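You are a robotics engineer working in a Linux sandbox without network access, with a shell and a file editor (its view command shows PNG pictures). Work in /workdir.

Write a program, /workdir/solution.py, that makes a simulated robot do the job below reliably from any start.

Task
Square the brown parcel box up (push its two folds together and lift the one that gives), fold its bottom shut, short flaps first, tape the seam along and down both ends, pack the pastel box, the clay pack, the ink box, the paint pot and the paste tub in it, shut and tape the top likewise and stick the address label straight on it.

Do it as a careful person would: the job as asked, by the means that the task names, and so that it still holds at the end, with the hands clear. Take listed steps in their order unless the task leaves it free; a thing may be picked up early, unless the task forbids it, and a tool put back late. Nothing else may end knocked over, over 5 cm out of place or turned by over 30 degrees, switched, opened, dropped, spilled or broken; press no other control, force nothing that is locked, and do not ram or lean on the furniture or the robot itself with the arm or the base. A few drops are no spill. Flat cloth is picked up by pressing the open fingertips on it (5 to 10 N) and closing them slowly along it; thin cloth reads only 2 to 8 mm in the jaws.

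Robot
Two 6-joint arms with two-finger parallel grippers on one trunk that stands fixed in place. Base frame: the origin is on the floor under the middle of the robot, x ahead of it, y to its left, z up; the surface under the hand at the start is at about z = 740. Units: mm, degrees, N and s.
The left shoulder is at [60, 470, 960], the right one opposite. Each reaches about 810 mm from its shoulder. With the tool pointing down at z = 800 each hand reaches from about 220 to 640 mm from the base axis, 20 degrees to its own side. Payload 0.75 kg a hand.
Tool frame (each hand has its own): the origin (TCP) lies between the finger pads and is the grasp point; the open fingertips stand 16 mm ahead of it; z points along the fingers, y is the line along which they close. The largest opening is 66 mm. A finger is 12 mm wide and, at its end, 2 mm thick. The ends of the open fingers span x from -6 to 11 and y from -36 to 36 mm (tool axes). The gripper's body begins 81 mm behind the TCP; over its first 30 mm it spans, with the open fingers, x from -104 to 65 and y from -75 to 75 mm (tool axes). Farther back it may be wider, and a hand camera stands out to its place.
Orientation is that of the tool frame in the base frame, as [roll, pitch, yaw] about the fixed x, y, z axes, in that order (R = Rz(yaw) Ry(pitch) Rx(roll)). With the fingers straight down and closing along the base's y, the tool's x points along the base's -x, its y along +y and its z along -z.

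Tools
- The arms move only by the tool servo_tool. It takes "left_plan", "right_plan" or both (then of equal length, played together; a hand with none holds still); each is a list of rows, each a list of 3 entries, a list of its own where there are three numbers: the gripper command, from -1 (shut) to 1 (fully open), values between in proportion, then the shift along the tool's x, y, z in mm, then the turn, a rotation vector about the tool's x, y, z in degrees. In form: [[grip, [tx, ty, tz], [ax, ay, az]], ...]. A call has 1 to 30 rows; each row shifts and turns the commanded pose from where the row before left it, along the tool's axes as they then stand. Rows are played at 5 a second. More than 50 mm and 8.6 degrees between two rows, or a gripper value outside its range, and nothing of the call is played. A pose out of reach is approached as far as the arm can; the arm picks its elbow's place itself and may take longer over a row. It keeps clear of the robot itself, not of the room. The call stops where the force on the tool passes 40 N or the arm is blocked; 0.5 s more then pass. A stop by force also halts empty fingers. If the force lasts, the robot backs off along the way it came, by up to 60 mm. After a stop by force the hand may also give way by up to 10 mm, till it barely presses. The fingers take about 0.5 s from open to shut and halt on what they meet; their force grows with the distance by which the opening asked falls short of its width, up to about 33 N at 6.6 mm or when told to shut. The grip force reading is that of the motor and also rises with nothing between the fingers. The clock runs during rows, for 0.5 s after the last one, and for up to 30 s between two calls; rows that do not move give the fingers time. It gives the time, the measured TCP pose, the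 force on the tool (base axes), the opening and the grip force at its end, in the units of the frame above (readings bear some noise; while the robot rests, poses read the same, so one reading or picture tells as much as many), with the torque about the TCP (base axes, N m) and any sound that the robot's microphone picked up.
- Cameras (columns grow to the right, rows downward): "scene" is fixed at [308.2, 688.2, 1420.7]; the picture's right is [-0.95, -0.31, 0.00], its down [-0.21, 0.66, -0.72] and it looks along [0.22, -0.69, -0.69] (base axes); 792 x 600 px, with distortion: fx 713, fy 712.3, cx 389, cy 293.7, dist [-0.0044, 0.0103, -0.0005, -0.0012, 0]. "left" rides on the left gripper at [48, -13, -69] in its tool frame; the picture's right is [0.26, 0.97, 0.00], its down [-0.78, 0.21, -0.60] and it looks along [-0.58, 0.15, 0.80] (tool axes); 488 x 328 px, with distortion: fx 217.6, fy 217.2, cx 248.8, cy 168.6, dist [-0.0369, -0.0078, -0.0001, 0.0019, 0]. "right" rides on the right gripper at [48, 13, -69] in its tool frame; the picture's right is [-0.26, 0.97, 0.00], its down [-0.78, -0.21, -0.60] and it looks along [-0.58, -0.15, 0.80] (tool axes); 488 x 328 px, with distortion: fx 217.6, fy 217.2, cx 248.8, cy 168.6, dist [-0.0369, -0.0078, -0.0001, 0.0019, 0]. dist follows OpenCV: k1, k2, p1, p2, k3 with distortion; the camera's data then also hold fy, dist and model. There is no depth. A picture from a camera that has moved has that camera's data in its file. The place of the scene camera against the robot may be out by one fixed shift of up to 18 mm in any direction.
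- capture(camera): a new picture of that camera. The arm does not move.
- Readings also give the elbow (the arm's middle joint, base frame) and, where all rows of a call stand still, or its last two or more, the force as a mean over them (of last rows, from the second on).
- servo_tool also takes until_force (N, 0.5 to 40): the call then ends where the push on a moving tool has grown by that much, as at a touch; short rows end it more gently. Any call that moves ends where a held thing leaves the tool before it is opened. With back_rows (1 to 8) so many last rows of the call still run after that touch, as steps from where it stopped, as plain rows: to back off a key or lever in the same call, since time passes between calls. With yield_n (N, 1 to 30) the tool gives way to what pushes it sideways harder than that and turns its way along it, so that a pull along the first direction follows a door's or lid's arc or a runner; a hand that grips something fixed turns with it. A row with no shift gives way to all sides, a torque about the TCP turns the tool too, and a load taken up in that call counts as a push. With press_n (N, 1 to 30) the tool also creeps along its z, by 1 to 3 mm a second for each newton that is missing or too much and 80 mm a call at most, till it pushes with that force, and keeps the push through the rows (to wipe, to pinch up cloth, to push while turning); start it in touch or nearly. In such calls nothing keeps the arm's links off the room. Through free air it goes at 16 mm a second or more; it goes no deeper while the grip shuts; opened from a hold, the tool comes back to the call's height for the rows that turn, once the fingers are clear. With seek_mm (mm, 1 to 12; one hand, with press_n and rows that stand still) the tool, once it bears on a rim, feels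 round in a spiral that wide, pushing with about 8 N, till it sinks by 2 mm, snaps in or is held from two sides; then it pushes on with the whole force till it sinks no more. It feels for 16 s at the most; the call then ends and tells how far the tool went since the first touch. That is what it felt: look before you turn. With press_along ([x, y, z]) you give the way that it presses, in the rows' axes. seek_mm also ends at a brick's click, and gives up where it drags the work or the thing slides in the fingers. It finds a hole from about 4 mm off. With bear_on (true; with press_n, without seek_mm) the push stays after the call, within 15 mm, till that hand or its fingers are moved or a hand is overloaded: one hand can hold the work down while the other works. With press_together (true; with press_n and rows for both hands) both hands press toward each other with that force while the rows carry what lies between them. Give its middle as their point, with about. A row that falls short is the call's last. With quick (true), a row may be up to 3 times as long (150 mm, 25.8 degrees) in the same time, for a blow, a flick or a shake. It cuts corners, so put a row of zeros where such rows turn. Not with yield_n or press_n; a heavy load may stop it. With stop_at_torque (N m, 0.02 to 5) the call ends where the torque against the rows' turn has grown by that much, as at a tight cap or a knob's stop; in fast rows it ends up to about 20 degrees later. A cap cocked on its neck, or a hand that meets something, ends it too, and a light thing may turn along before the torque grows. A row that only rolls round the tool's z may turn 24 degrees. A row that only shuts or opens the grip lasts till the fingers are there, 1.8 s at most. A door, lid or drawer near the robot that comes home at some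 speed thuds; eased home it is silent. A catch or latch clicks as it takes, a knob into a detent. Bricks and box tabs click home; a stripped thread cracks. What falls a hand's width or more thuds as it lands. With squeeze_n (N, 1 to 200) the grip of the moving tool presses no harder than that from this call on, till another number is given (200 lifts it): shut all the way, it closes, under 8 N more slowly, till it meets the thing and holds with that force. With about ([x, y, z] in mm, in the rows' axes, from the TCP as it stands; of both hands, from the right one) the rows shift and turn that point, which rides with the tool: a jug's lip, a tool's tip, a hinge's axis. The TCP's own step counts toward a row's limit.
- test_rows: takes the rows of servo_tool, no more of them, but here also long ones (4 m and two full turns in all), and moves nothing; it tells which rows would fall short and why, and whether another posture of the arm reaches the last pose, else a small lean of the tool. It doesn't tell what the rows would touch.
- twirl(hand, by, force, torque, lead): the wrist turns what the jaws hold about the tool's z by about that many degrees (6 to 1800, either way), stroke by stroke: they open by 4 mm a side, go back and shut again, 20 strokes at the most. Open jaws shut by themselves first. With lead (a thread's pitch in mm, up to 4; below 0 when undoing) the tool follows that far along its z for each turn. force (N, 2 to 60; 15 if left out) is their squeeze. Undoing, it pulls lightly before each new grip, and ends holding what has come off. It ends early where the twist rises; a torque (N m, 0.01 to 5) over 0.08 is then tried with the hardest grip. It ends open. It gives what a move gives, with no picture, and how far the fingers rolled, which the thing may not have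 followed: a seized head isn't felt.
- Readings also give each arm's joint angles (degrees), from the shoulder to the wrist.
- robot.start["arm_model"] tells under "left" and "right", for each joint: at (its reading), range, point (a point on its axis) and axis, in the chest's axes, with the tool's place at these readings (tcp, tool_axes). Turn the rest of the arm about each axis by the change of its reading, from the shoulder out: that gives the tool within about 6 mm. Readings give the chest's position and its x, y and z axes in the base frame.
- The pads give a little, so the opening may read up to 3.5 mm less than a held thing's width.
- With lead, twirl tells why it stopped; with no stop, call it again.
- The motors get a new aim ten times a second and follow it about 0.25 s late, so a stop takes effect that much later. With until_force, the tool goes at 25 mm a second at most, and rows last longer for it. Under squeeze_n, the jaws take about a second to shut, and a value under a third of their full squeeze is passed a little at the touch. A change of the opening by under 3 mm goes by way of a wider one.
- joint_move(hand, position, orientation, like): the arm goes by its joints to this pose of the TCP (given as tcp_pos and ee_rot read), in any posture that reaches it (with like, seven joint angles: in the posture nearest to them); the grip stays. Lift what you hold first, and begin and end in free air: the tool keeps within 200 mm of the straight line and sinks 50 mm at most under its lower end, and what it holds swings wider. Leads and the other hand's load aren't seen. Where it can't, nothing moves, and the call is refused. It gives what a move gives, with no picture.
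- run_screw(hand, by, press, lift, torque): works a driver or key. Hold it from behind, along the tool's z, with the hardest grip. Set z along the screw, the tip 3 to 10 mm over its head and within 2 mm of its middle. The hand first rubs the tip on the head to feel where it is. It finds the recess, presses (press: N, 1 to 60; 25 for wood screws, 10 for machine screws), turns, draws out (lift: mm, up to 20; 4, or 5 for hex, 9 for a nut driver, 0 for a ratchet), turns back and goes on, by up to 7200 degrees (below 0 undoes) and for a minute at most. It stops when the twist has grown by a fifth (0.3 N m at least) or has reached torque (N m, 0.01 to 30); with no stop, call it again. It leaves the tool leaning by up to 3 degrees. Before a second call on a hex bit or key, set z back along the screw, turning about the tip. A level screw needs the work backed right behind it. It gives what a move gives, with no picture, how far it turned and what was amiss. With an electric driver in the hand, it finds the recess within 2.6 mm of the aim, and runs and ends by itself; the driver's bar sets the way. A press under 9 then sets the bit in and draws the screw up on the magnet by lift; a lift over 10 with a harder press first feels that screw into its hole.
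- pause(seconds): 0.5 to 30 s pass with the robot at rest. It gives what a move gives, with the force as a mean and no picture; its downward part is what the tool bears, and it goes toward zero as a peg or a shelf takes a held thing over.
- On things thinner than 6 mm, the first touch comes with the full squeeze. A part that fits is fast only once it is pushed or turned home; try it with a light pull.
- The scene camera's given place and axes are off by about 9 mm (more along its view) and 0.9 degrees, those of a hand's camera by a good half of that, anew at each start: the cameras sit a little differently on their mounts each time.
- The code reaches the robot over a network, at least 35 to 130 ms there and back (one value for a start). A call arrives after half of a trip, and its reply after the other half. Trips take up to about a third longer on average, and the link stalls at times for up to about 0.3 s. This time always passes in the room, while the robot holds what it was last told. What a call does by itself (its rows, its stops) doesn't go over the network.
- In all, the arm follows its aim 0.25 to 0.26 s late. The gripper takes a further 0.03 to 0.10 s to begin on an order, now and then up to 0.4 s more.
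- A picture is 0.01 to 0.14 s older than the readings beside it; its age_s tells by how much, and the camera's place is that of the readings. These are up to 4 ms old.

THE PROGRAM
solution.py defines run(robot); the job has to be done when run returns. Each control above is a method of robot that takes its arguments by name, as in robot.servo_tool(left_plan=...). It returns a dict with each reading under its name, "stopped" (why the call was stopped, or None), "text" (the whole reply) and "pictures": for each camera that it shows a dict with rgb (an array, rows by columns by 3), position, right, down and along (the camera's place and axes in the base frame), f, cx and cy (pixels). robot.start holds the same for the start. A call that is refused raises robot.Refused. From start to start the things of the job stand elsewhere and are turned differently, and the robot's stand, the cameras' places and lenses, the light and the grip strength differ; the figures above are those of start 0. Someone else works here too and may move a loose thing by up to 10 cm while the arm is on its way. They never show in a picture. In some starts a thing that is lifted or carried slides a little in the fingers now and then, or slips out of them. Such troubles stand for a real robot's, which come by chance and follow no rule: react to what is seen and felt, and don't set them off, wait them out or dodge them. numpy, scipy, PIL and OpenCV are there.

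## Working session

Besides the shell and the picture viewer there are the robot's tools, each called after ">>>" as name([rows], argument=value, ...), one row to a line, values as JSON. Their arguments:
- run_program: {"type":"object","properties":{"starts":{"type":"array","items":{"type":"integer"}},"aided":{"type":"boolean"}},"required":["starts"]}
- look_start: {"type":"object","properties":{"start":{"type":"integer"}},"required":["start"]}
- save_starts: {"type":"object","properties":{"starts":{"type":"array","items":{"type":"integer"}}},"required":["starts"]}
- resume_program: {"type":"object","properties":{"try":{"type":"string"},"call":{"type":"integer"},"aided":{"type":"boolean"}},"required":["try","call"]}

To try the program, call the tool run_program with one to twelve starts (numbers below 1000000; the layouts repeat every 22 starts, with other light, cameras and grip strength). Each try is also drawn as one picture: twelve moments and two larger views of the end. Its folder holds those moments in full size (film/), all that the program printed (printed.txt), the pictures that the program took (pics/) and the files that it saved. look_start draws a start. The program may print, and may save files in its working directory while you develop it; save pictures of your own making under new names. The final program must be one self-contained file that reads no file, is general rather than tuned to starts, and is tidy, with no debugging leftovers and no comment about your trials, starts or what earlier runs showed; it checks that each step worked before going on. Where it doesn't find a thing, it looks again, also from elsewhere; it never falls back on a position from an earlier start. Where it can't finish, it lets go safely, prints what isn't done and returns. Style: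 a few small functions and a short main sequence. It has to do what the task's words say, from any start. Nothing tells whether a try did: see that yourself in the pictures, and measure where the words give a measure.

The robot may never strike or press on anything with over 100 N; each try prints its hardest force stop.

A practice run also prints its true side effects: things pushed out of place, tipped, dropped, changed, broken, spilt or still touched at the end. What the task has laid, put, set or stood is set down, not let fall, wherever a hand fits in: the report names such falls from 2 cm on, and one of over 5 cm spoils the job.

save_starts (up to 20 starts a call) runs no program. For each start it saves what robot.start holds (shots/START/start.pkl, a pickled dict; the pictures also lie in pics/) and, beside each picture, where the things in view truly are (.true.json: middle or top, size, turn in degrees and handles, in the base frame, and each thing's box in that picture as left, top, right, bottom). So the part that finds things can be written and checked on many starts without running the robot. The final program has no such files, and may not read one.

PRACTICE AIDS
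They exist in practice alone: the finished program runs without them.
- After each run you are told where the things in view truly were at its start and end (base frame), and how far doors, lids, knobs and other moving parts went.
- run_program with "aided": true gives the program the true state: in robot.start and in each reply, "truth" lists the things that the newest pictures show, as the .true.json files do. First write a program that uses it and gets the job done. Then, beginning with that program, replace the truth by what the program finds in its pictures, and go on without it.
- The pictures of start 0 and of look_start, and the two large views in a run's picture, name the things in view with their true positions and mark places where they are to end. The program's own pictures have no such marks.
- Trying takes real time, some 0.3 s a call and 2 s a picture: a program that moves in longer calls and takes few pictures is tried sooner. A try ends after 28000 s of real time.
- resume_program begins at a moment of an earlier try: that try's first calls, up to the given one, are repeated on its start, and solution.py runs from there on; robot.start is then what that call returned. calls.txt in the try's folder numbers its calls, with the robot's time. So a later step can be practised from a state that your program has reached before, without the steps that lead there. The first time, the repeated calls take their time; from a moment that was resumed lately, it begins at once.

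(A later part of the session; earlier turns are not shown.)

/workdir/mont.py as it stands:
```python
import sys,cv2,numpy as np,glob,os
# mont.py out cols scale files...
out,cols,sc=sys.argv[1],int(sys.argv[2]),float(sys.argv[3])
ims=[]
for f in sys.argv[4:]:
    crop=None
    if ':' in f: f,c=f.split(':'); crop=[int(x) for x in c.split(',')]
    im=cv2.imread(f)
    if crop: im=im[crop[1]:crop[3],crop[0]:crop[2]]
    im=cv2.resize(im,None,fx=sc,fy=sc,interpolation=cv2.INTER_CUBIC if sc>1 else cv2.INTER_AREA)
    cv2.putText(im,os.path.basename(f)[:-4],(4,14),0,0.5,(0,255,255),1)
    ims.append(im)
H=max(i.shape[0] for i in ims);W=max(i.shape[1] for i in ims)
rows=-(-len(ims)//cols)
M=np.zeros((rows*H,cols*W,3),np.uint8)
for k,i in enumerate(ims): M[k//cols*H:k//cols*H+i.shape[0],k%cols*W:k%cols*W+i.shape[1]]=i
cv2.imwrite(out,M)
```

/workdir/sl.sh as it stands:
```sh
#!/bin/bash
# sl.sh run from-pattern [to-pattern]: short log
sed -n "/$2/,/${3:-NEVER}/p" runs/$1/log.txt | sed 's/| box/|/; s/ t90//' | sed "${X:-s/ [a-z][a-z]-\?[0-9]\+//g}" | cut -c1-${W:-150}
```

>>> run_program(starts=[3,9,13], aided=true)

```text
start 3: the program ran to its end; ended at 1244 s after 550 calls; force stops 1, the hardest at 44 N; side effects: none; picture: runs/089_start3/film.png
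truly, at the start (base frame, mm): brown parcel box middle [399.0, -77.0, 742.0], turned -96.0 degrees; pastel box middle [339.0, 301.0, 757.0], turned 79.0 degrees; brown parcel box inside top [360.0, -73.0, 823.0], turned -96.0 degrees; clay pack middle [409.0, 242.0, 760.0], turned 79.0 degrees; ink box middle [487.0, 222.0, 773.0], turned 79.0 degrees; paint pot middle [429.0, 345.0, 769.0], turned 169.0 degrees; paste tub middle [505.0, 315.0, 764.0], turned 169.0 degrees; address label middle [617.0, -337.0, 815.0], turned -100.0 degrees; brown parcel box front bottom flap middle [313.0, -68.0, 742.0], turned to 0.0 degrees (shut 90.0, open 0.0); brown parcel box left bottom flap middle [320.0, -39.0, 748.0], turned to 0.0 degrees (shut 90.0, open 0.0); brown parcel box back bottom flap middle [297.0, -227.0, 751.0], turned to 0.0 degrees (shut 90.0, open 0.0); brown parcel box left wall middle [402.0, -47.0, 748.0], turned to 2.0 degrees (shut 90.0, open 0.0); brown parcel box back wall middle [383.0, -236.0, 751.0], turned to 178.0 degrees (shut 90.0, open 0.0); goods tray middle [418.0, 286.0, 745.0], turned 79.0 degrees; brown parcel box left top flap middle [484.0, -55.0, 748.0], turned to 0.0 degrees (shut 90.0, open 0.0); brown parcel box front top flap middle [485.0, -85.0, 742.0], turned to 0.0 degrees (shut 90.0, open 0.0)
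truly, at the end (base frame, mm): brown parcel box middle [417.0, 59.0, 787.0], turned -43.0 degrees; clay pack middle [426.0, -13.0, 761.0], turned -177.0 degrees; ink box middle [407.0, -83.0, 769.0], turned 139.0 degrees; paint pot middle [429.0, 345.0, 769.0], turned 169.0 degrees; paste tub middle [505.0, 315.0, 764.0], turned 169.0 degrees; address label middle [617.0, -337.0, 815.0], turned -100.0 degrees; goods tray middle [418.0, 286.0, 745.0], turned 79.0 degrees; brown parcel box back top flap middle [308.0, -63.0, 874.0], turned to -1.3 degrees (shut 90.0, open 0.0); brown parcel box right top flap middle [444.0, -78.0, 870.0], turned to 0.3 degrees (shut 90.0, open 0.0); brown parcel box front top flap middle [418.0, 60.0, 874.0], turned to -1.4 degrees (shut 90.0, open 0.0); brown parcel box back wall middle [308.0, -63.0, 788.0], turned to 91.8 degrees (shut 90.0, open 0.0); brown parcel box right wall middle [444.0, -79.0, 788.0], turned to 88.2 degrees (shut 90.0, open 0.0); red tape gun middle [467.0, -542.0, 769.0], turned -20.0 degrees; brown parcel box left top flap middle [273.0, 82.0, 868.0], turned to -16.1 degrees (shut 90.0, open 0.0); label feeder middle [643.0, -341.0, 777.0], turned -100.0 degrees; brown parcel box right bottom flap middle [414.0, -52.0, 746.0], turned to 89.8 degrees (shut 90.0, open 0.0)
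truly, parts that move: brown parcel box front bottom flap turns from 90 (shut) to 0 (open) degrees: 0 at the start, -5 to 90.3 on the way, 90.1 at the end; brown parcel box left bottom flap turns from 90 (shut) to 0 (open) degrees: 0 at the start, 0 to 119.9 on the way, 89.8 at the end; brown parcel box back bottom flap turns from 90 (shut) to 0 (open) degrees: 0 at the start, -11.4 to 90.3 on the way, 89.9 at the end; brown parcel box left wall turns from 90 (shut) to 0 (open) degrees: 2 at the start, 2 to 123.4 on the way, 88.2 at the end; brown parcel box back wall turns from 90 (shut) to 0 (open) degrees: 178 at the start, 56.6 to 178 on the way, 91.8 at the end; brown parcel box left top flap turns from 90 (shut) to 0 (open) degrees: 0 at the start, -34.4 to 0 on the way, -16.1 at the end; brown parcel box front top flap turns from 90 (shut) to 0 (open) degrees: 0 at the start, -3.4 to 3.9 on the way, -1.4 at the end; brown parcel box back top flap turns from 90 (shut) to 0 (open) degrees: 0 at the start, -3.4 to 2.8 on the way, -1.3 at the end
Letting go to look again: I cannot find the clay pack.
Letting go to look again: I cannot find the clay pack.
Letting go to look again: I cannot find the clay pack.
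Letting go to look again: stopped in row 2 (left hand): the force on the tool passed its limit at 44 N (the readings are from after the stop); the commanded pose is now the measured one.
Letting go to look again: I cannot find the ink box.
Letting go to look again: I cannot find the ink box.
Letting go to look again: I cannot find the ink box.
Letting go to look again: I cannot find the ink box.
EXC pack Trouble('I cannot get hold of the ink box')

start 9: the program ran to its end; ended at 250 s after 129 calls; force stops 1, the hardest at 40 N; side effects: pc carton back bottom is still touched; pc carton front bottom is still touched; picture: runs/089_start9/film.png
truly, at the start (base frame, mm): brown parcel box middle [412.0, -66.0, 742.0], turned -73.0 degrees; pastel box middle [615.0, 277.0, 757.0], turned -116.0 degrees; brown parcel box inside top [374.0, -78.0, 823.0], turned -73.0 degrees; clay pack middle [563.0, 353.0, 760.0], turned -116.0 degrees; ink box middle [493.0, 392.0, 773.0], turned -116.0 degrees; paint pot middle [517.0, 258.0, 769.0], turned -26.0 degrees; paste tub middle [451.0, 306.0, 764.0], turned -26.0 degrees; address label middle [691.0, -213.0, 815.0], turned -101.0 degrees; brown parcel box left bottom flap middle [325.0, -62.0, 748.0], turned to 0.0 degrees (shut 90.0, open 0.0); brown parcel box front bottom flap middle [330.0, -92.0, 742.0], turned to 0.0 degrees (shut 90.0, open 0.0); goods tray middle [543.0, 312.0, 745.0], turned -116.0 degrees; brown parcel box left wall middle [403.0, -37.0, 748.0], turned to 2.0 degrees (shut 90.0, open 0.0); brown parcel box left top flap middle [482.0, -13.0, 748.0], turned to 0.0 degrees (shut 90.0, open 0.0); brown parcel box back bottom flap middle [377.0, -244.0, 751.0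], turned to 0.0 degrees (shut 90.0, open 0.0); brown parcel box front top flap middle [495.0, -40.0, 742.0], turned to 0.0 degrees (shut 90.0, open 0.0); brown parcel box back wall middle [460.0, -219.0, 751.0], turned to 178.0 degrees (shut 90.0, open 0.0)
truly, at the end (base frame, mm): brown parcel box middle [472.0, 14.0, 866.0], turned 143.0 degrees; pastel box middle [615.0, 277.0, 757.0], turned -116.0 degrees; brown parcel box inside top [423.0, -51.0, 906.0], turned 143.0 degrees; clay pack middle [563.0, 353.0, 760.0], turned -116.0 degrees; ink box middle [493.0, 392.0, 773.0], turned -116.0 degrees; paint pot middle [517.0, 258.0, 769.0], turned -26.0 degrees; paste tub middle [451.0, 306.0, 764.0], turned -26.0 degrees; address label middle [691.0, -213.0, 815.0], turned -101.0 degrees; brown parcel box back bottom flap middle [398.0, -84.0, 913.0], turned to 88.5 degrees (shut 90.0, open 0.0); brown parcel box right bottom flap middle [366.0, -8.0, 908.0], turned to 89.6 degrees (shut 90.0, open 0.0); brown parcel box left bottom flap middle [480.0, -94.0, 908.0], turned to 89.6 degrees (shut 90.0, open 0.0); brown parcel box back wall middle [374.0, -117.0, 866.0], turned to 90.1 degrees (shut 90.0, open 0.0); brown parcel box front bottom flap middle [451.0, -13.0, 933.0], turned to 58.1 degrees (shut 90.0, open 0.0); brown parcel box right wall middle [333.0, 16.0, 866.0], turned to 89.9 degrees (shut 90.0, open 0.0); brown parcel box left wall middle [512.0, -118.0, 866.0], turned to 89.9 degrees (shut 90.0, open 0.0); brown parcel box back top flap middle [372.0, -119.0, 780.0], turned to -2.6 degrees (shut 90.0, open 0.0)
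truly, parts that move: brown parcel box left bottom flap turns from 90 (shut) to 0 (open) degrees: 0 at the start, 0 to 122.5 on the way, 89.6 at the end; brown parcel box front bottom flap turns from 90 (shut) to 0 (open) degrees: 0 at the start, -4.4 to 69.5 on the way, 58.1 at the end; brown parcel box left wall turns from 90 (shut) to 0 (open) degrees: 2 at the start, 2 to 124.2 on the way, 89.9 at the end; brown parcel box left top flap turns from 90 (shut) to 0 (open) degrees: 0 at the start, 0 to 0 on the way, 0 at the end; brown parcel box back bottom flap turns from 90 (shut) to 0 (open) degrees: 0 at the start, -9.4 to 88.5 on the way, 88.5 at the end; brown parcel box front top flap turns from 90 (shut) to 0 (open) degrees: 0 at the start, -2.4 to 1.3 on the way, -2.4 at the end; brown parcel box back wall turns from 90 (shut) to 0 (open) degrees: 178 at the start, 55.8 to 178 on the way, 90.1 at the end; brown parcel box right bottom flap turns from 90 (shut) to 0 (open) degrees: -0 at the start, -0.9 to 113.8 on the way, 89.6 at the end
EXC fold_bottom Trouble('stopped in row 4 (right hand): the force on the tool passed its limit at 40 N (the readings are from after the

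start 13: the program ran to its end; ended at 1065 s after 557 calls; force stops 0; side effects: none; picture: runs/089_start13/film.png
truly, at the start (base frame, mm): brown parcel box middle [465.0, -25.0, 742.0], turned -90.0 degrees; pastel box middle [453.0, 247.0, 757.0], turned 123.0 degrees; brown parcel box inside top [425.0, -25.0, 823.0], turned -90.0 degrees; clay pack middle [544.0, 252.0, 760.0], turned 123.0 degrees; ink box middle [614.0, 291.0, 773.0], turned 123.0 degrees; paint pot middle [488.0, 341.0, 769.0], turned -147.0 degrees; paste tub middle [563.0, 371.0, 764.0], turned -147.0 degrees; address label middle [679.0, -180.0, 815.0], turned -90.0 degrees; goods tray middle [520.0, 290.0, 745.0], turned 123.0 degrees; brown parcel box front bottom flap middle [379.0, -25.0, 742.0], turned to 0.0 degrees (shut 90.0, open 0.0); brown parcel box left bottom flap middle [383.0, 5.0, 748.0], turned to 0.0 degrees (shut 90.0, open 0.0); brown parcel box back bottom flap middle [379.0, -185.0, 751.0], turned to 0.0 degrees (shut 90.0, open 0.0); brown parcel box right bottom flap middle [383.0, -215.0, 745.0], turned to -0.0 degrees (shut 90.0, open 0.0); brown parcel box left wall middle [465.0, 5.0, 748.0], turned to 2.0 degrees (shut 90.0, open 0.0); brown parcel box back wall middle [465.0, -185.0, 751.0], turned to 178.0 degrees (shut 90.0, open 0.0); brown parcel box right wall middle [465.0, -215.0, 745.0], turned to 2.0 degrees (shut 90.0, open 0.0)
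truly, at the end (base frame, mm): brown parcel box middle [432.0, 68.0, 787.0], turned -32.0 degrees; address label middle [363.0, -35.0, 836.0], turned -125.0 degrees; red tape gun middle [516.0, -373.0, 769.0], turned -5.0 degrees; goods tray middle [520.0, 290.0, 745.0], turned 123.0 degrees; brown parcel box left top flap middle [328.0, 37.0, 829.0], turned to 89.9 degrees (shut 90.0, open 0.0); brown parcel box back top flap middle [367.0, -36.0, 833.0], turned to 90.1 degrees (shut 90.0, open 0.0); brown parcel box back wall middle [345.0, -70.0, 787.0], turned to 90.1 degrees (shut 90.0, open 0.0); brown parcel box front top flap middle [411.0, 34.0, 833.0], turned to 90.2 degrees (shut 90.0, open 0.0); brown parcel box left wall middle [294.0, 59.0, 787.0], turned to 89.9 degrees (shut 90.0, open 0.0); brown parcel box right top flap middle [449.0, -39.0, 829.0], turned to 89.9 degrees (shut 90.0, open 0.0); brown parcel box right wall middle [483.0, -61.0, 787.0], turned to 89.9 degrees (shut 90.0, open 0.0); brown parcel box left bottom flap middle [328.0, 37.0, 745.0], turned to 89.7 degrees (shut 90.0, open 0.0)
truly, parts that move: brown parcel box front bottom flap turns from 90 (shut) to 0 (open) degrees: 0 at the start, -3.8 to 90.3 on the way, 90 at the end; brown parcel box left bottom flap turns from 90 (shut) to 0 (open) degrees: 0 at the start, 0 to 122.2 on the way, 89.7 at the end; brown parcel box back bottom flap turns from 90 (shut) to 0 (open) degrees: 0 at the start, -10.8 to 90.3 on the way, 90 at the end; brown parcel box right bottom flap turns from 90 (shut) to 0 (open) degrees: -0 at the start, -1.5 to 114.1 on the way, 89.7 at the end; brown parcel box left wall turns from 90 (shut) to 0 (open) degrees: 2 at the start, 2 to 125.5 on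 the way, 89.9 at the end; brown parcel box back wall turns from 90 (shut) to 0 (open) degrees: 178 at the start, 54.5 to 178 on the way, 90.1 at the end; brown parcel box right wall turns from 90 (shut) to 0 (open) degrees: 2 at the start, 2 to 125.5 on the way, 89.9 at the end; brown parcel box right top flap turns from 90 (shut) to 0 (open) degrees: -0 at the start, -0 to 110.3 on the way, 89.9 at the end
DONE 1823s
```

```bash
cd /workdir; grep -h "^==\|PRINT\|NOTE" runs/089_start13/log.txt | cut -c1-110; ls runs/089_start13/film | tr '\n' ' '; X='s/xx//' W=175 ./sl.sh 089_start9 '== square_up' | sed 's/ [a-z]t-\?[0-9]\+//g; s/fold_//; s/_flaps//' | tail -22; python3 mont.py v/a.png 2 1 $(ls runs/089_start13/film/* | tail -2)
```

```text
== survey #0 real 0
== make_room #20 real 48
== open_up #38 real 91
== stand_on_end #77 real 219
== square_up #94 real 268
== fold_bottom #112 real 327
== tape_bottom #134 real 424
 NOTE tape [59. 57. 59. 57. 58. 60. 58. 58. 59. 59. 61. 6. 13.]
 NOTE tape [61. 59. 58. 56. 57. 59. 58. 58. 58. 60. 59. 54. 18.]
== turn_over #270 real 979
== pack #285 real 1033
== to_shutting #422 real 1389
== fold_top #438 real 1431
== tape_top #461 real 1525
 NOTE tape [60. 61. 59. 58. 57. 58. 56. 58. 58. 57. 56. 49. 30.]
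== label #527 real 1738
== done [0.3 -0.5 0.7 -1.5 1.2 1. -0.5 -3.4 1.8 -0.4 2.8 -1.4] [0.1 -0.1 0.1 -0.2 -1. -6.3 -3.9 -1.3 1.7 3.2 3
00_0s.png 01_47s.png 02_88s.png 03_122s.png 04_177s.png 05_247s.png 06_351s.png 07_491s.png 08_682s.png 09_799s.png 10_933s.png 11_1065s.png  fit STANDING_BOX #110 left ok q0.72 n190 s90 x[410.5 -64.9 -37.8 82.2] err[-3.9 1.1 -0.8 1. ] 0.1s
 fit STANDING_BOX #111 right ok q0.82 n144 s81 x[410.2 -66. -37.9 82.6] err[-4.3 -0.1 -0.9 1.4] 0.1s
== bottom #111 real 333
#112 short:9 t218 l:[278 24 1049] e[0 0 2] F[-1 3 -1] w0 r:[520 -151 1023] e[1 0 1] F[-8 -5 -3] w0 |[473 -9 866] y143 lw81
#113 short:10 t219 l:[302 7 960] e[1 -1 3] F[0 -1 1] w0 r:[516 -142 960] e[0 2 3] F[0 0 1] w0 |[473 -9 866] y143 lw81
#114 short:11 t224 l:[361 -42 897] e[1 -5 14] F[-2 3 16] w0 r:[459 -100 880] e[1 -2 -3] F[0 2 5] w0 |[461 -11 866] y142 lb122 lw87 rb111
#115 short:12 t225 r:[451 -112 988] e[1 0 1] F[0 0 -3] w0 l:[356 -32 896] e[2 1 2] F[2 -6 2] w0 |[459 -5 868] y141 lb62 lw87 rb114
#116 long:18 t227 r:[414 -84 974] e[0 2 2] F[-5 -6 -2] w66 |[459 -5 868] y141 lb62 lw87 rb114
#117 long:19 t228 r:[414 -87 972] e[0 0 0] F[2 0 2] w66 |[458 -5 868] y141 lb62 lw87 rb114
#118 long:20 t231 r:[404 -80 882] e[1 -3 -2] F[1 1 4] w66 |[457 -5 866] y141 lb114 lw88 rb113
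#119 long:23 t233 l:[249 50 1008] e[1 0 -1] F[1 -4 -1] w0 |[456 -4 866] y141 lb115 lw88 rb100
#120 long:24 t234 l:[349 85 980] e[0 -1 -1] F[0 0 2] w53 |[456 -4 866] y141 lb115 lw88 rb100
#121 long:25 t235 l:[401 45 955] e[1 0 0] F[-1 2 1] w53 |[456 -4 866] y141 lb115 lw88 rb100
#122 pinch_flap:1 t236 l:[400 43 954] e[0 -2 -1] F[-2 2 0] w3 |[457 -2 866] y140 lb116 lw88 rb99
#123 long:27 t240 l:[379 16 939] e[2 0 -1] F[-1 7 12] w3 |[457 -3 866] y140 fb50 lb116 lw88 rb99
#124 long:28 t241 r:[402 -78 893] e[0 -1 -1] F[1 0 -5] w2 |[455 -5 866] y140 fb49 lb100 lw88 rb85
#125 long:29 t243 r:[406 -88 1019] e[0 0 2] F[-6 -6 -3] w2 |[455 -5 866] y140 fb49 lb100 rb85 rw88
#126 long:30 t245 l:[374 10 931] e[1 -1 0] F[-2 4 15] w3 r:[356 -151 965] e[1 1 2] F[1 1 2] w0 |[456 -5 866] y140 fb63 lb93 lw88 rb87
#127 long:32 t249 r:[418 -94 927] e[-3 8 20] F[-10 -7 25] w0 l:[391 24 924] e[17 13 -7] F[4 6 11] w4 |[473 15 864] y143 t89 bb77 fb70 lb89 lw89 rb89
 TEXT [('left_joint angles' [72.5 28.4 0.0 107.2 -107.1 55.6 78.2]) ('right_joint angles' [37.0 15.8 0.0 102.0 40.4 34.5 -36.0])]
#128 long:34 t250 l:[391 27 933] e[0 0 0] F[0 4 3] w2 |[472 14 866] y143 bb88 fb58 lb90 lw90 rb90
EXC Trouble('stopped in row 4 (right hand): the force on the tool passed its limit at 40 N (the readings are from after the stop); the commanded pose is now the measured one')
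```

View /workdir/v/a.png

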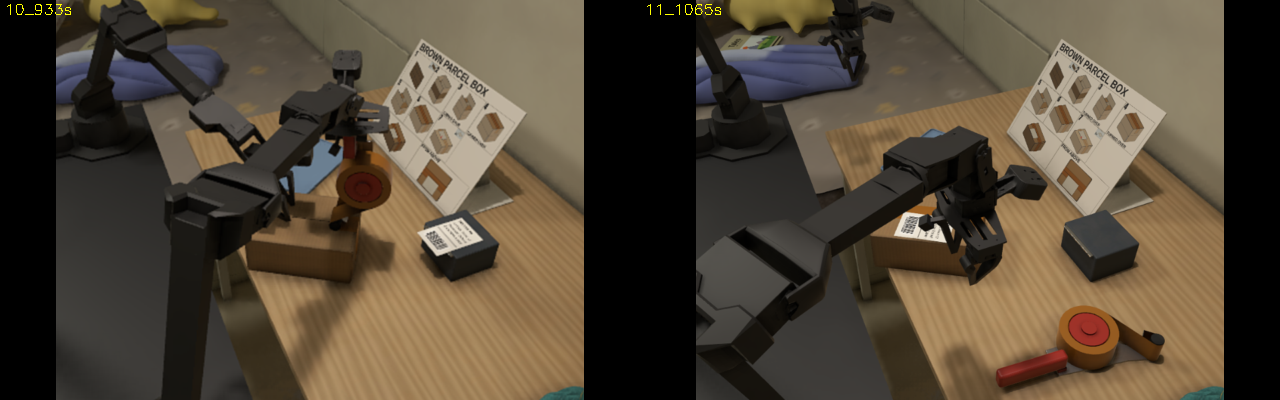

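```bash
cd /workdir; ls; wc -l src/*.py; cat solution.py; nproc; free -g
```

```text
__pycache__
cal.pkl
cam.py
common.py
d.sh
dev.py
dry.py
e.py
err.pkl
fitf.py
fitk.py
kin.py
last.sh
lay.py
layouts.pkl
lg.sh
lib0.py
lib1.py
ls.sh
mont.py
o1.txt
o2.txt
opt.py
p.py
pics
rep.py
rp.py
runs
shots
sl.sh
solution.py
src
srch.py
st.py
start0
stub.py
t.py
t1.py
t10.py
t2.py
t3.py
t4.py
t5.py
t6.py
t7.py
t8.py
t9.py
tab.py
v
vd.py
vis0.py
  367 src/a_base.py
  288 src/b_vision.py
   83 src/c_models.py
  134 src/d_look.py
  170 src/e_box.py
  310 src/f_tape.py
  171 src/g_pack.py
   77 src/h_label.py
   18 src/z_main.py
 1618 total
import sys;sys.path.insert(0,'/workdir')
import dev
run=dev.make(limit=2600)
2
               total        used        free      shared  buff/cache   available
Mem:               3           0           3           0           0           3
Swap:              0           0           0
```

```bash
cd /workdir; cat src/a_base.py
```

```text
"""Square up a parcel box, tape its bottom, pack it, tape its top and label it."""
import math
import re
from collections import namedtuple
from contextlib import suppress

import cv2
import numpy as np
from scipy.linalg import block_diag
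from scipy.ndimage import map_coordinates
from scipy.spatial.transform import Rotation

TABLE = 740
X, Y, Z = np.eye(3)
NONE = np.zeros(3)
OPEN, SHUT = 1, -1
HANDS = ("left", "right")


class Trouble(Exception):
    """A step did not go as it should."""


# ---------------------------------------------------------------- geometry

def vec(*values):
    return np.array(values, float)


def unit(v):
    return np.asarray(v, float) / np.linalg.norm(v)


def cos(degrees):
    return math.cos(math.radians(degrees))


def sin(degrees):
    return math.sin(math.radians(degrees))


def heading(v):
    return math.degrees(math.atan2(v[1], v[0]))


def wrap(degrees):
    return (np.asarray(degrees) + 180) % 360 - 180


def turn(rotvec):
    return cv2.Rodrigues(np.radians(np.asarray(rotvec, float)))[0]


def rotvec(R):
    return Rotation.from_matrix(R).as_rotvec(degrees=True)


def Rx(degrees):
    return turn(degrees * X)


def Ry(degrees):
    return turn(degrees * Y)


def Rz(degrees):
    return turn(degrees * Z)


def frame(z, x=None, y=None):
    """Axes with z as given and x or y as near as possible to the direction given."""
    z = unit(z)
    x = unit(np.cross(y, z) if x is None else x - z * np.dot(x, z))
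    return np.array([x, np.cross(z, x), z]).T


DOWN = frame(-Z, y=Y)


class Place:
    """A spot and heading on the table; calling it turns local coordinates into base coordinates."""

    def __init__(self, x, y, yaw):
        self.pose, self.yaw = vec(x, y, yaw), yaw
        self.origin, self.R = vec(x, y, TABLE), Rz(yaw)
        self.u, self.v = self.R[:, 0], self.R[:, 1]

    def __call__(self, u, v, z):
        return self.origin + self.R @ vec(u, v, z)

    def local(self, point):
        return (point - self.origin) @ self.R

    def carry(self, groups):
        return [self.origin + np.asarray(points, float) @ self.R.T for points in groups]

    def near(self, pose, mm, degrees):
        return np.hypot(*(self.pose - pose)[:2]) < mm and abs(wrap(self.yaw - pose[2])) < degrees

    def lean(self, along, across, bracket):
        """Fingers down, the hand leaning toward +u and +v, its bracket at a heading from u."""
        z = vec(-sin(along) / cos(along), -sin(across) / cos(across), -1)
        return self.R @ frame(z, x=-vec(cos(bracket), sin(bracket), 0))


# ---------------------------------------------------------------- arm model

SHOULDER = {"left": vec(60, 470, 960), "right": vec(60, -470, 960)}
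SIDE = {"left": -1, "right": 1}
ELBOW, FOREARM, HAND, FINGERTIP, REACH = vec(59.55, 0, 300), 300, 199.8, 16, 602
LOWEST, HIGHEST = vec(-175, -104, 2, -175, 8, -175), vec(175, 70, 178, 175, 126, 175)
STIFFNESS = vec(60, 265, 227, 14, 37, 10)       # N m per radian
FRICTION = vec(.11, .28, .42, .2, .22, .2)      # degrees by which a joint trails its command


def links(hand, q):
    """Elbow, wrist, TCP, tool axes and the six joint axes at these joint angles."""
    side = SIDE[hand]
    R1 = Rz(side * q[0])
    R3 = R1 @ Ry(q[1] + q[2])
    R4 = R3 @ Rz(side * q[3])
    R6 = R4 @ Ry(q[4]) @ Rz(side * q[5])
    elbow = SHOULDER[hand] + R1 @ Ry(q[1]) @ ELBOW
    wrist = elbow + FOREARM * R3[:, 2]
    axes = np.array([side * Z, R1[:, 1], R1[:, 1], side * R3[:, 2], R4[:, 1], side * R6[:, 2]])
    return elbow, wrist, wrist + HAND * R6[:, 2], R6, axes


def forward(hand, q):
    return links(hand, q)[2:4]


def stretch(hand, p, R):
    return np.linalg.norm(p - HAND * R[:, 2] - SHOULDER[hand])


def inverse(hand, p, R):
    wrist = p - HAND * R[:, 2] - SHOULDER[hand]
    upper, kink = np.linalg.norm(ELBOW), heading(ELBOW[::-2])
    bend = math.degrees(math.acos(np.clip((wrist @ wrist - upper ** 2 - FOREARM ** 2) / (2 * upper * FOREARM), -1, 1)))
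    lift = heading((wrist[2], np.hypot(*wrist[:2]))) - heading((upper + FOREARM * cos(bend), FOREARM * sin(bend)))
    M = (Rz(heading(wrist)) @ Ry(lift + bend)).T @ R
    side = SIDE[hand]
    return vec(side * heading(wrist), lift - kink, bend + kink, side * heading(M[:, 2]),
               heading((M[2, 2], np.hypot(*M[:2, 2]))), side * heading((-M[2, 0], M[2, 1])))


def margin(hand, p, R):
    """Millimetres of reach or degrees of a joint's range that are left, whichever is less."""
    q = inverse(hand, p, R)
    return min(REACH - stretch(hand, p, R), (q - LOWEST).min(), (HIGHEST - q).min())


def within_reach(hand, p, R, spare=0):
    """The tool axes, leant toward the shoulder as far as it takes to reach p."""
    axis = np.cross(R[:, 2], p - SHOULDER[hand])
    for degrees in np.arange(0, 45, .5):
        leant = turn(degrees * unit(axis)) @ R
        if stretch(hand, p, leant) <= REACH - spare:
            return leant
    raise Trouble(f"the {hand} hand cannot reach {np.round(p)}")


def eased(hand, p, R):
    """The tool axes, leant as little as it takes to be at p with some room in every joint."""
    leans = [turn(lean * vec(cos(a), sin(a), 0)) @ R for lean in range(0, 61, 4) for a in range(0, 360, 30)]
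    return max(leans, key=lambda leant: min(12, margin(hand, p, leant)))


def jacobian(hand, q, point):
    """Shift of a point on the tool (mm) and turn of the tool (degrees) per degree of each joint."""
    elbow, wrist, _, _, axes = links(hand, q)
    pivots = np.array([SHOULDER[hand], SHOULDER[hand], elbow, wrist, wrist, wrist])
    return np.hstack([np.radians(np.cross(axes, point - pivots)), axes]).T


def joint_lead(hand, q, way):
    """Degrees by which the command must lead each joint to make up for friction and sag."""
    elbow, wrist, _, R, axes = links(hand, q)
    masses = ((wrist + 100 * R[:, 2], .9), ((elbow + wrist) / 2, .9), ((SHOULDER[hand] + elbow) / 2, .8))
    shoulder = sum(np.cross(at - SHOULDER[hand], -.00981 * kg * Z) for at, kg in masses) @ axes[1]
    forearm = np.cross(100 * R[:, 2], -.00883 * Z) @ axes[3]
    return (FRICTION + vec(0, .065 * abs(shoulder), 0, 0, 0, 0)) * way - vec(0, .13 * shoulder + .1, .33, .45 * forearm, 0, 0)


# ---------------------------------------------------------------- motion

# A way point: TCP, tool axes, gripper command and the force to push with. None keeps what was.
To = namedtuple("To", "p R grip push", defaults=(None,) * 4)


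def tip(p, R, grip=None, push=None):
    """The way point that puts the fingertips at p."""
    return To(p - FINGERTIP * R[:, 2], R, grip, push)


def together(*stages):
    """Stages that each give a way point for both hands, as each hand's way."""
    return {hand: [stage[hand] for stage in stages] for hand in HANDS}


class Arm:
    """Turns true way points into the rows that bring a soft, miscalibrated arm there."""

    def __init__(self, hand, read):
        self.hand, self.sent = hand, read
        self.aim = To(*read, OPEN, NONE)
        self.offsets, self.shift = np.zeros(6), NONE
        self.way, self.trim, self.sag = np.zeros(6), np.zeros(6), np.zeros(6)
        self.q = inverse(hand, *read)
        self.hold()

    def hold(self, contact=NONE, weight=0, centre=NONE):
        """Say where the held tool touches the work and where its weight hangs (tool axes)."""
        self.contact, self.weight, self.centre = contact, weight, centre

    def true(self, p, R):
        p, R = forward(self.hand, inverse(self.hand, p, R) + self.offsets)
        return p + self.shift, R

    def joints(self, p, R):
        return inverse(self.hand, p - self.shift, within_reach(self.hand, p - self.shift, R))

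    def row(self, to):
        q = self.joints(to.p, to.R)
        change = wrap(q - self.q)
        self.way = np.clip(self.way + change / .15, -1, 1)
        self.trim = self.trim * np.exp(-np.abs(change).max() / 25)
        torque = sum(jacobian(self.hand, q, to.p + to.R @ at)[:3].T @ force
                     for at, force in ((self.contact, to.push), (self.centre, self.weight * Z)))
        give = np.degrees(np.degrees(torque) / 1000 / STIFFNESS)
        p, R = forward(self.hand, q - self.offsets + joint_lead(self.hand, q, self.way) + self.trim + self.sag + give)
        p0, R0 = self.sent
        shift, spin = R0.T @ (p - p0), rotvec(R0.T @ R)
        share = 1 / max(1, np.linalg.norm(shift) / 49.5, np.linalg.norm(spin) / 8.5)
        self.sent, self.aim, self.q = (p0 + R0 @ shift * share, R0 @ turn(spin * share)), to, q
        return [float(to.grip), (shift * share).tolist(), (spin * share).tolist()]


def between(a, b, t):
    return To(a.p + (b.p - a.p) * t, a.R @ turn(rotvec(a.R.T @ b.R) * t), b.grip, a.push + (b.push - a.push) * t)


class Arms:
    """Both arms, moved in true coordinates."""

    def __init__(self, robot):
        self.robot, self.reply, self.heard = robot, robot.start, ""
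        self.arm = {hand: Arm(hand, self.read(hand)) for hand in HANDS}

    def read(self, hand):
        R = Rotation.from_euler("xyz", self.reply[hand + "_ee_rot"], degrees=True).as_matrix()
        return vec(*self.reply[hand + "_tcp_pos"]), R

    def pose(self, hand):
        return self.arm[hand].true(*self.read(hand))

    def fingertip(self, hand):
        p, R = self.pose(hand)
        return p + FINGERTIP * R[:, 2]

    def aim(self, hand):
        return self.arm[hand].aim

    def width(self, hand):
        return self.reply[hand + "_width"]

    def move(self, step=36, swing=6.5, squeeze=None, **ways):
        """Straight lines through each hand's way points, at most step mm and swing degrees a row."""
        ways = {hand: way if isinstance(way, list) else [way] for hand, way in ways.items()}
        now, points = {hand: self.aim(hand) for hand in ways}, {hand: [] for hand in ways}
        for leg in range(max(map(len, ways.values()))):
            goal = {hand: To(*(old if new is None else new for old, new in zip(now[hand], way[min(leg, len(way) - 1)])))
                    for hand, way in ways.items()}
            rows = max(max(np.linalg.norm(b.p - a.p) / step, np.linalg.norm(rotvec(a.R.T @ b.R)) / swing,
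                           np.linalg.norm(b.push - a.push) / 3, 1) for a, b in zip(now.values(), goal.values()))
            rows = math.ceil(rows - 1e-6)
            for hand in ways:
                points[hand] += [between(now[hand], goal[hand], (k + 1) / rows) for k in range(rows)]
            now = goal
        for first in range(0, max(map(len, points.values())), 30):
            self.play({hand: way[first:first + 30] for hand, way in points.items()}, squeeze)

    def play(self, points, squeeze, tries=3):
        for hand, way in points.items():
            for to in way:
                self.arm[hand].joints(to.p, to.R)
        before = {hand: self.aim(hand) for hand in HANDS}
        plans = {hand + "_plan": [self.arm[hand].row(to) for to in way] for hand, way in points.items()}
        self.reply = self.robot.servo_tool(**plans, **({"squeeze_n": squeeze} if squeeze else {}))
        self.heard += "".join(line for line in self.reply["text"].splitlines() if "heard" in line)
        stop = self.reply["stopped"]
        short = re.search(r"row \d+:.*short by ([\d.]+) mm and ([\d.]+) deg", self.reply["text"])
        if stop or short:
            slight = self.harmless(stop, before) if stop else float(short[1]) < 15 and float(short[2]) < 6
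            for hand in HANDS if stop else points:
                self.start_afresh(hand)
            if not (slight and tries):
                raise Trouble(stop or "a hand fell short")
            played = int(re.findall(r"row (\d+)", (stop or short[0]) + " row 0")[0])
            self.play({hand: way[min(played, len(way) - 1):] for hand, way in points.items()}, squeeze, tries - 1)

    def harmless(self, stop, before):
        """A jolt as the fingers shut, or something leaving fingers that did not hold it."""
        hand = "left" if "left hand" in stop else "right"
        if "left the tool" in stop:
            return self.aim(hand).grip != SHUT
        return self.aim(hand).grip != before[hand].grip and np.allclose(self.aim(hand).p, before[hand].p)

    def start_afresh(self, hand):
        """After a call that was cut short, command the pose that the hand is in."""
        arm = self.arm[hand]
        arm.sent, arm.aim = self.read(hand), To(*self.pose(hand), arm.aim.grip, NONE)
        if not self.reply["stopped"]:
            self.reply = self.robot.joint_move(hand=hand, position=self.reply[hand + "_tcp_pos"],
                                               orientation=self.reply[hand + "_ee_rot"])

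    def go(self, **goals):
        """Through free air, each joint turning evenly; how far the arm then lags teaches how it sags."""
        ends = {hand: (self.arm[hand].q, self.arm[hand].joints(to.p, to.R)) for hand, to in goals.items()}
        for rows in range(2, 120):
            paths = {hand: [forward(hand, q) for q in np.linspace(*qs, rows + 1)] for hand, qs in ends.items()}
            if all(np.abs(b - a).max() <= 12 * rows for a, b in ends.values()) and all(
                    np.linalg.norm(b[0] - a[0]) <= 42 and np.trace(a[1].T @ b[1]) >= 1 + 2 * cos(7.6)
                    for path in paths.values() for a, b in zip(path, path[1:])):
                break
        self.move(60, 9, **{hand: [To(p + self.arm[hand].shift, R, goals[hand].grip, NONE) for p, R in path[1:]]
                            for hand, path in paths.items()})
        for hand in goals:
            self.arm[hand].sag += .3 * np.clip(self.lag(hand), -1, 1)

    def lag(self, hand):
        return wrap(self.arm[hand].q - self.arm[hand].joints(*self.pose(hand)))

    def settle(self, *hands):
        """Trim away what is left between the aim and the reading."""
        for _ in range(2):
            off = [hand for hand in hands if np.linalg.norm(self.pose(hand)[0] - self.aim(hand).p) > 1.5]
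            if not off:
                return
            for hand in off:
                arm, error = self.arm[hand], self.lag(hand)
                error[np.abs(error) < .07] = 0
                arm.trim = arm.trim + np.clip(np.where(error * arm.way < np.abs(error) / 2, .6, 1) * error, -1.5, 1.5)
                arm.way = np.where(error != 0, np.sign(error), arm.way)
            self.move(**{hand: [To(), To()] for hand in off})

    def grip(self, hand, grip):
        self.play({hand: [self.aim(hand)._replace(grip=grip)]}, None)

    def rise(self, hand, height):
        """Straight up, to this height over the table."""
        p = vec(*self.aim(hand).p[:2], max(self.aim(hand).p[2], TABLE + height))
        self.move(step=25, **{hand: To(p, eased(hand, p, self.aim(hand).R), push=NONE)})

    def lower(self, hands, depth, lag, step=3):
        """Go down by depth at the most, each hand until it is held up so much that it lags."""
        def behind(hand):
            return (self.pose(hand)[0] - self.aim(hand).p)[2]
        before = {hand: behind(hand) for hand in hands}
        for _ in range(depth // step):
            free = [hand for hand in hands if behind(hand) - before[hand] < lag]
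            if free:
                self.move(**{hand: To(self.aim(hand).p - step * Z) for hand in free})

    def rest(self, seconds=.5):
        self.reply = self.robot.pause(seconds=seconds)
```

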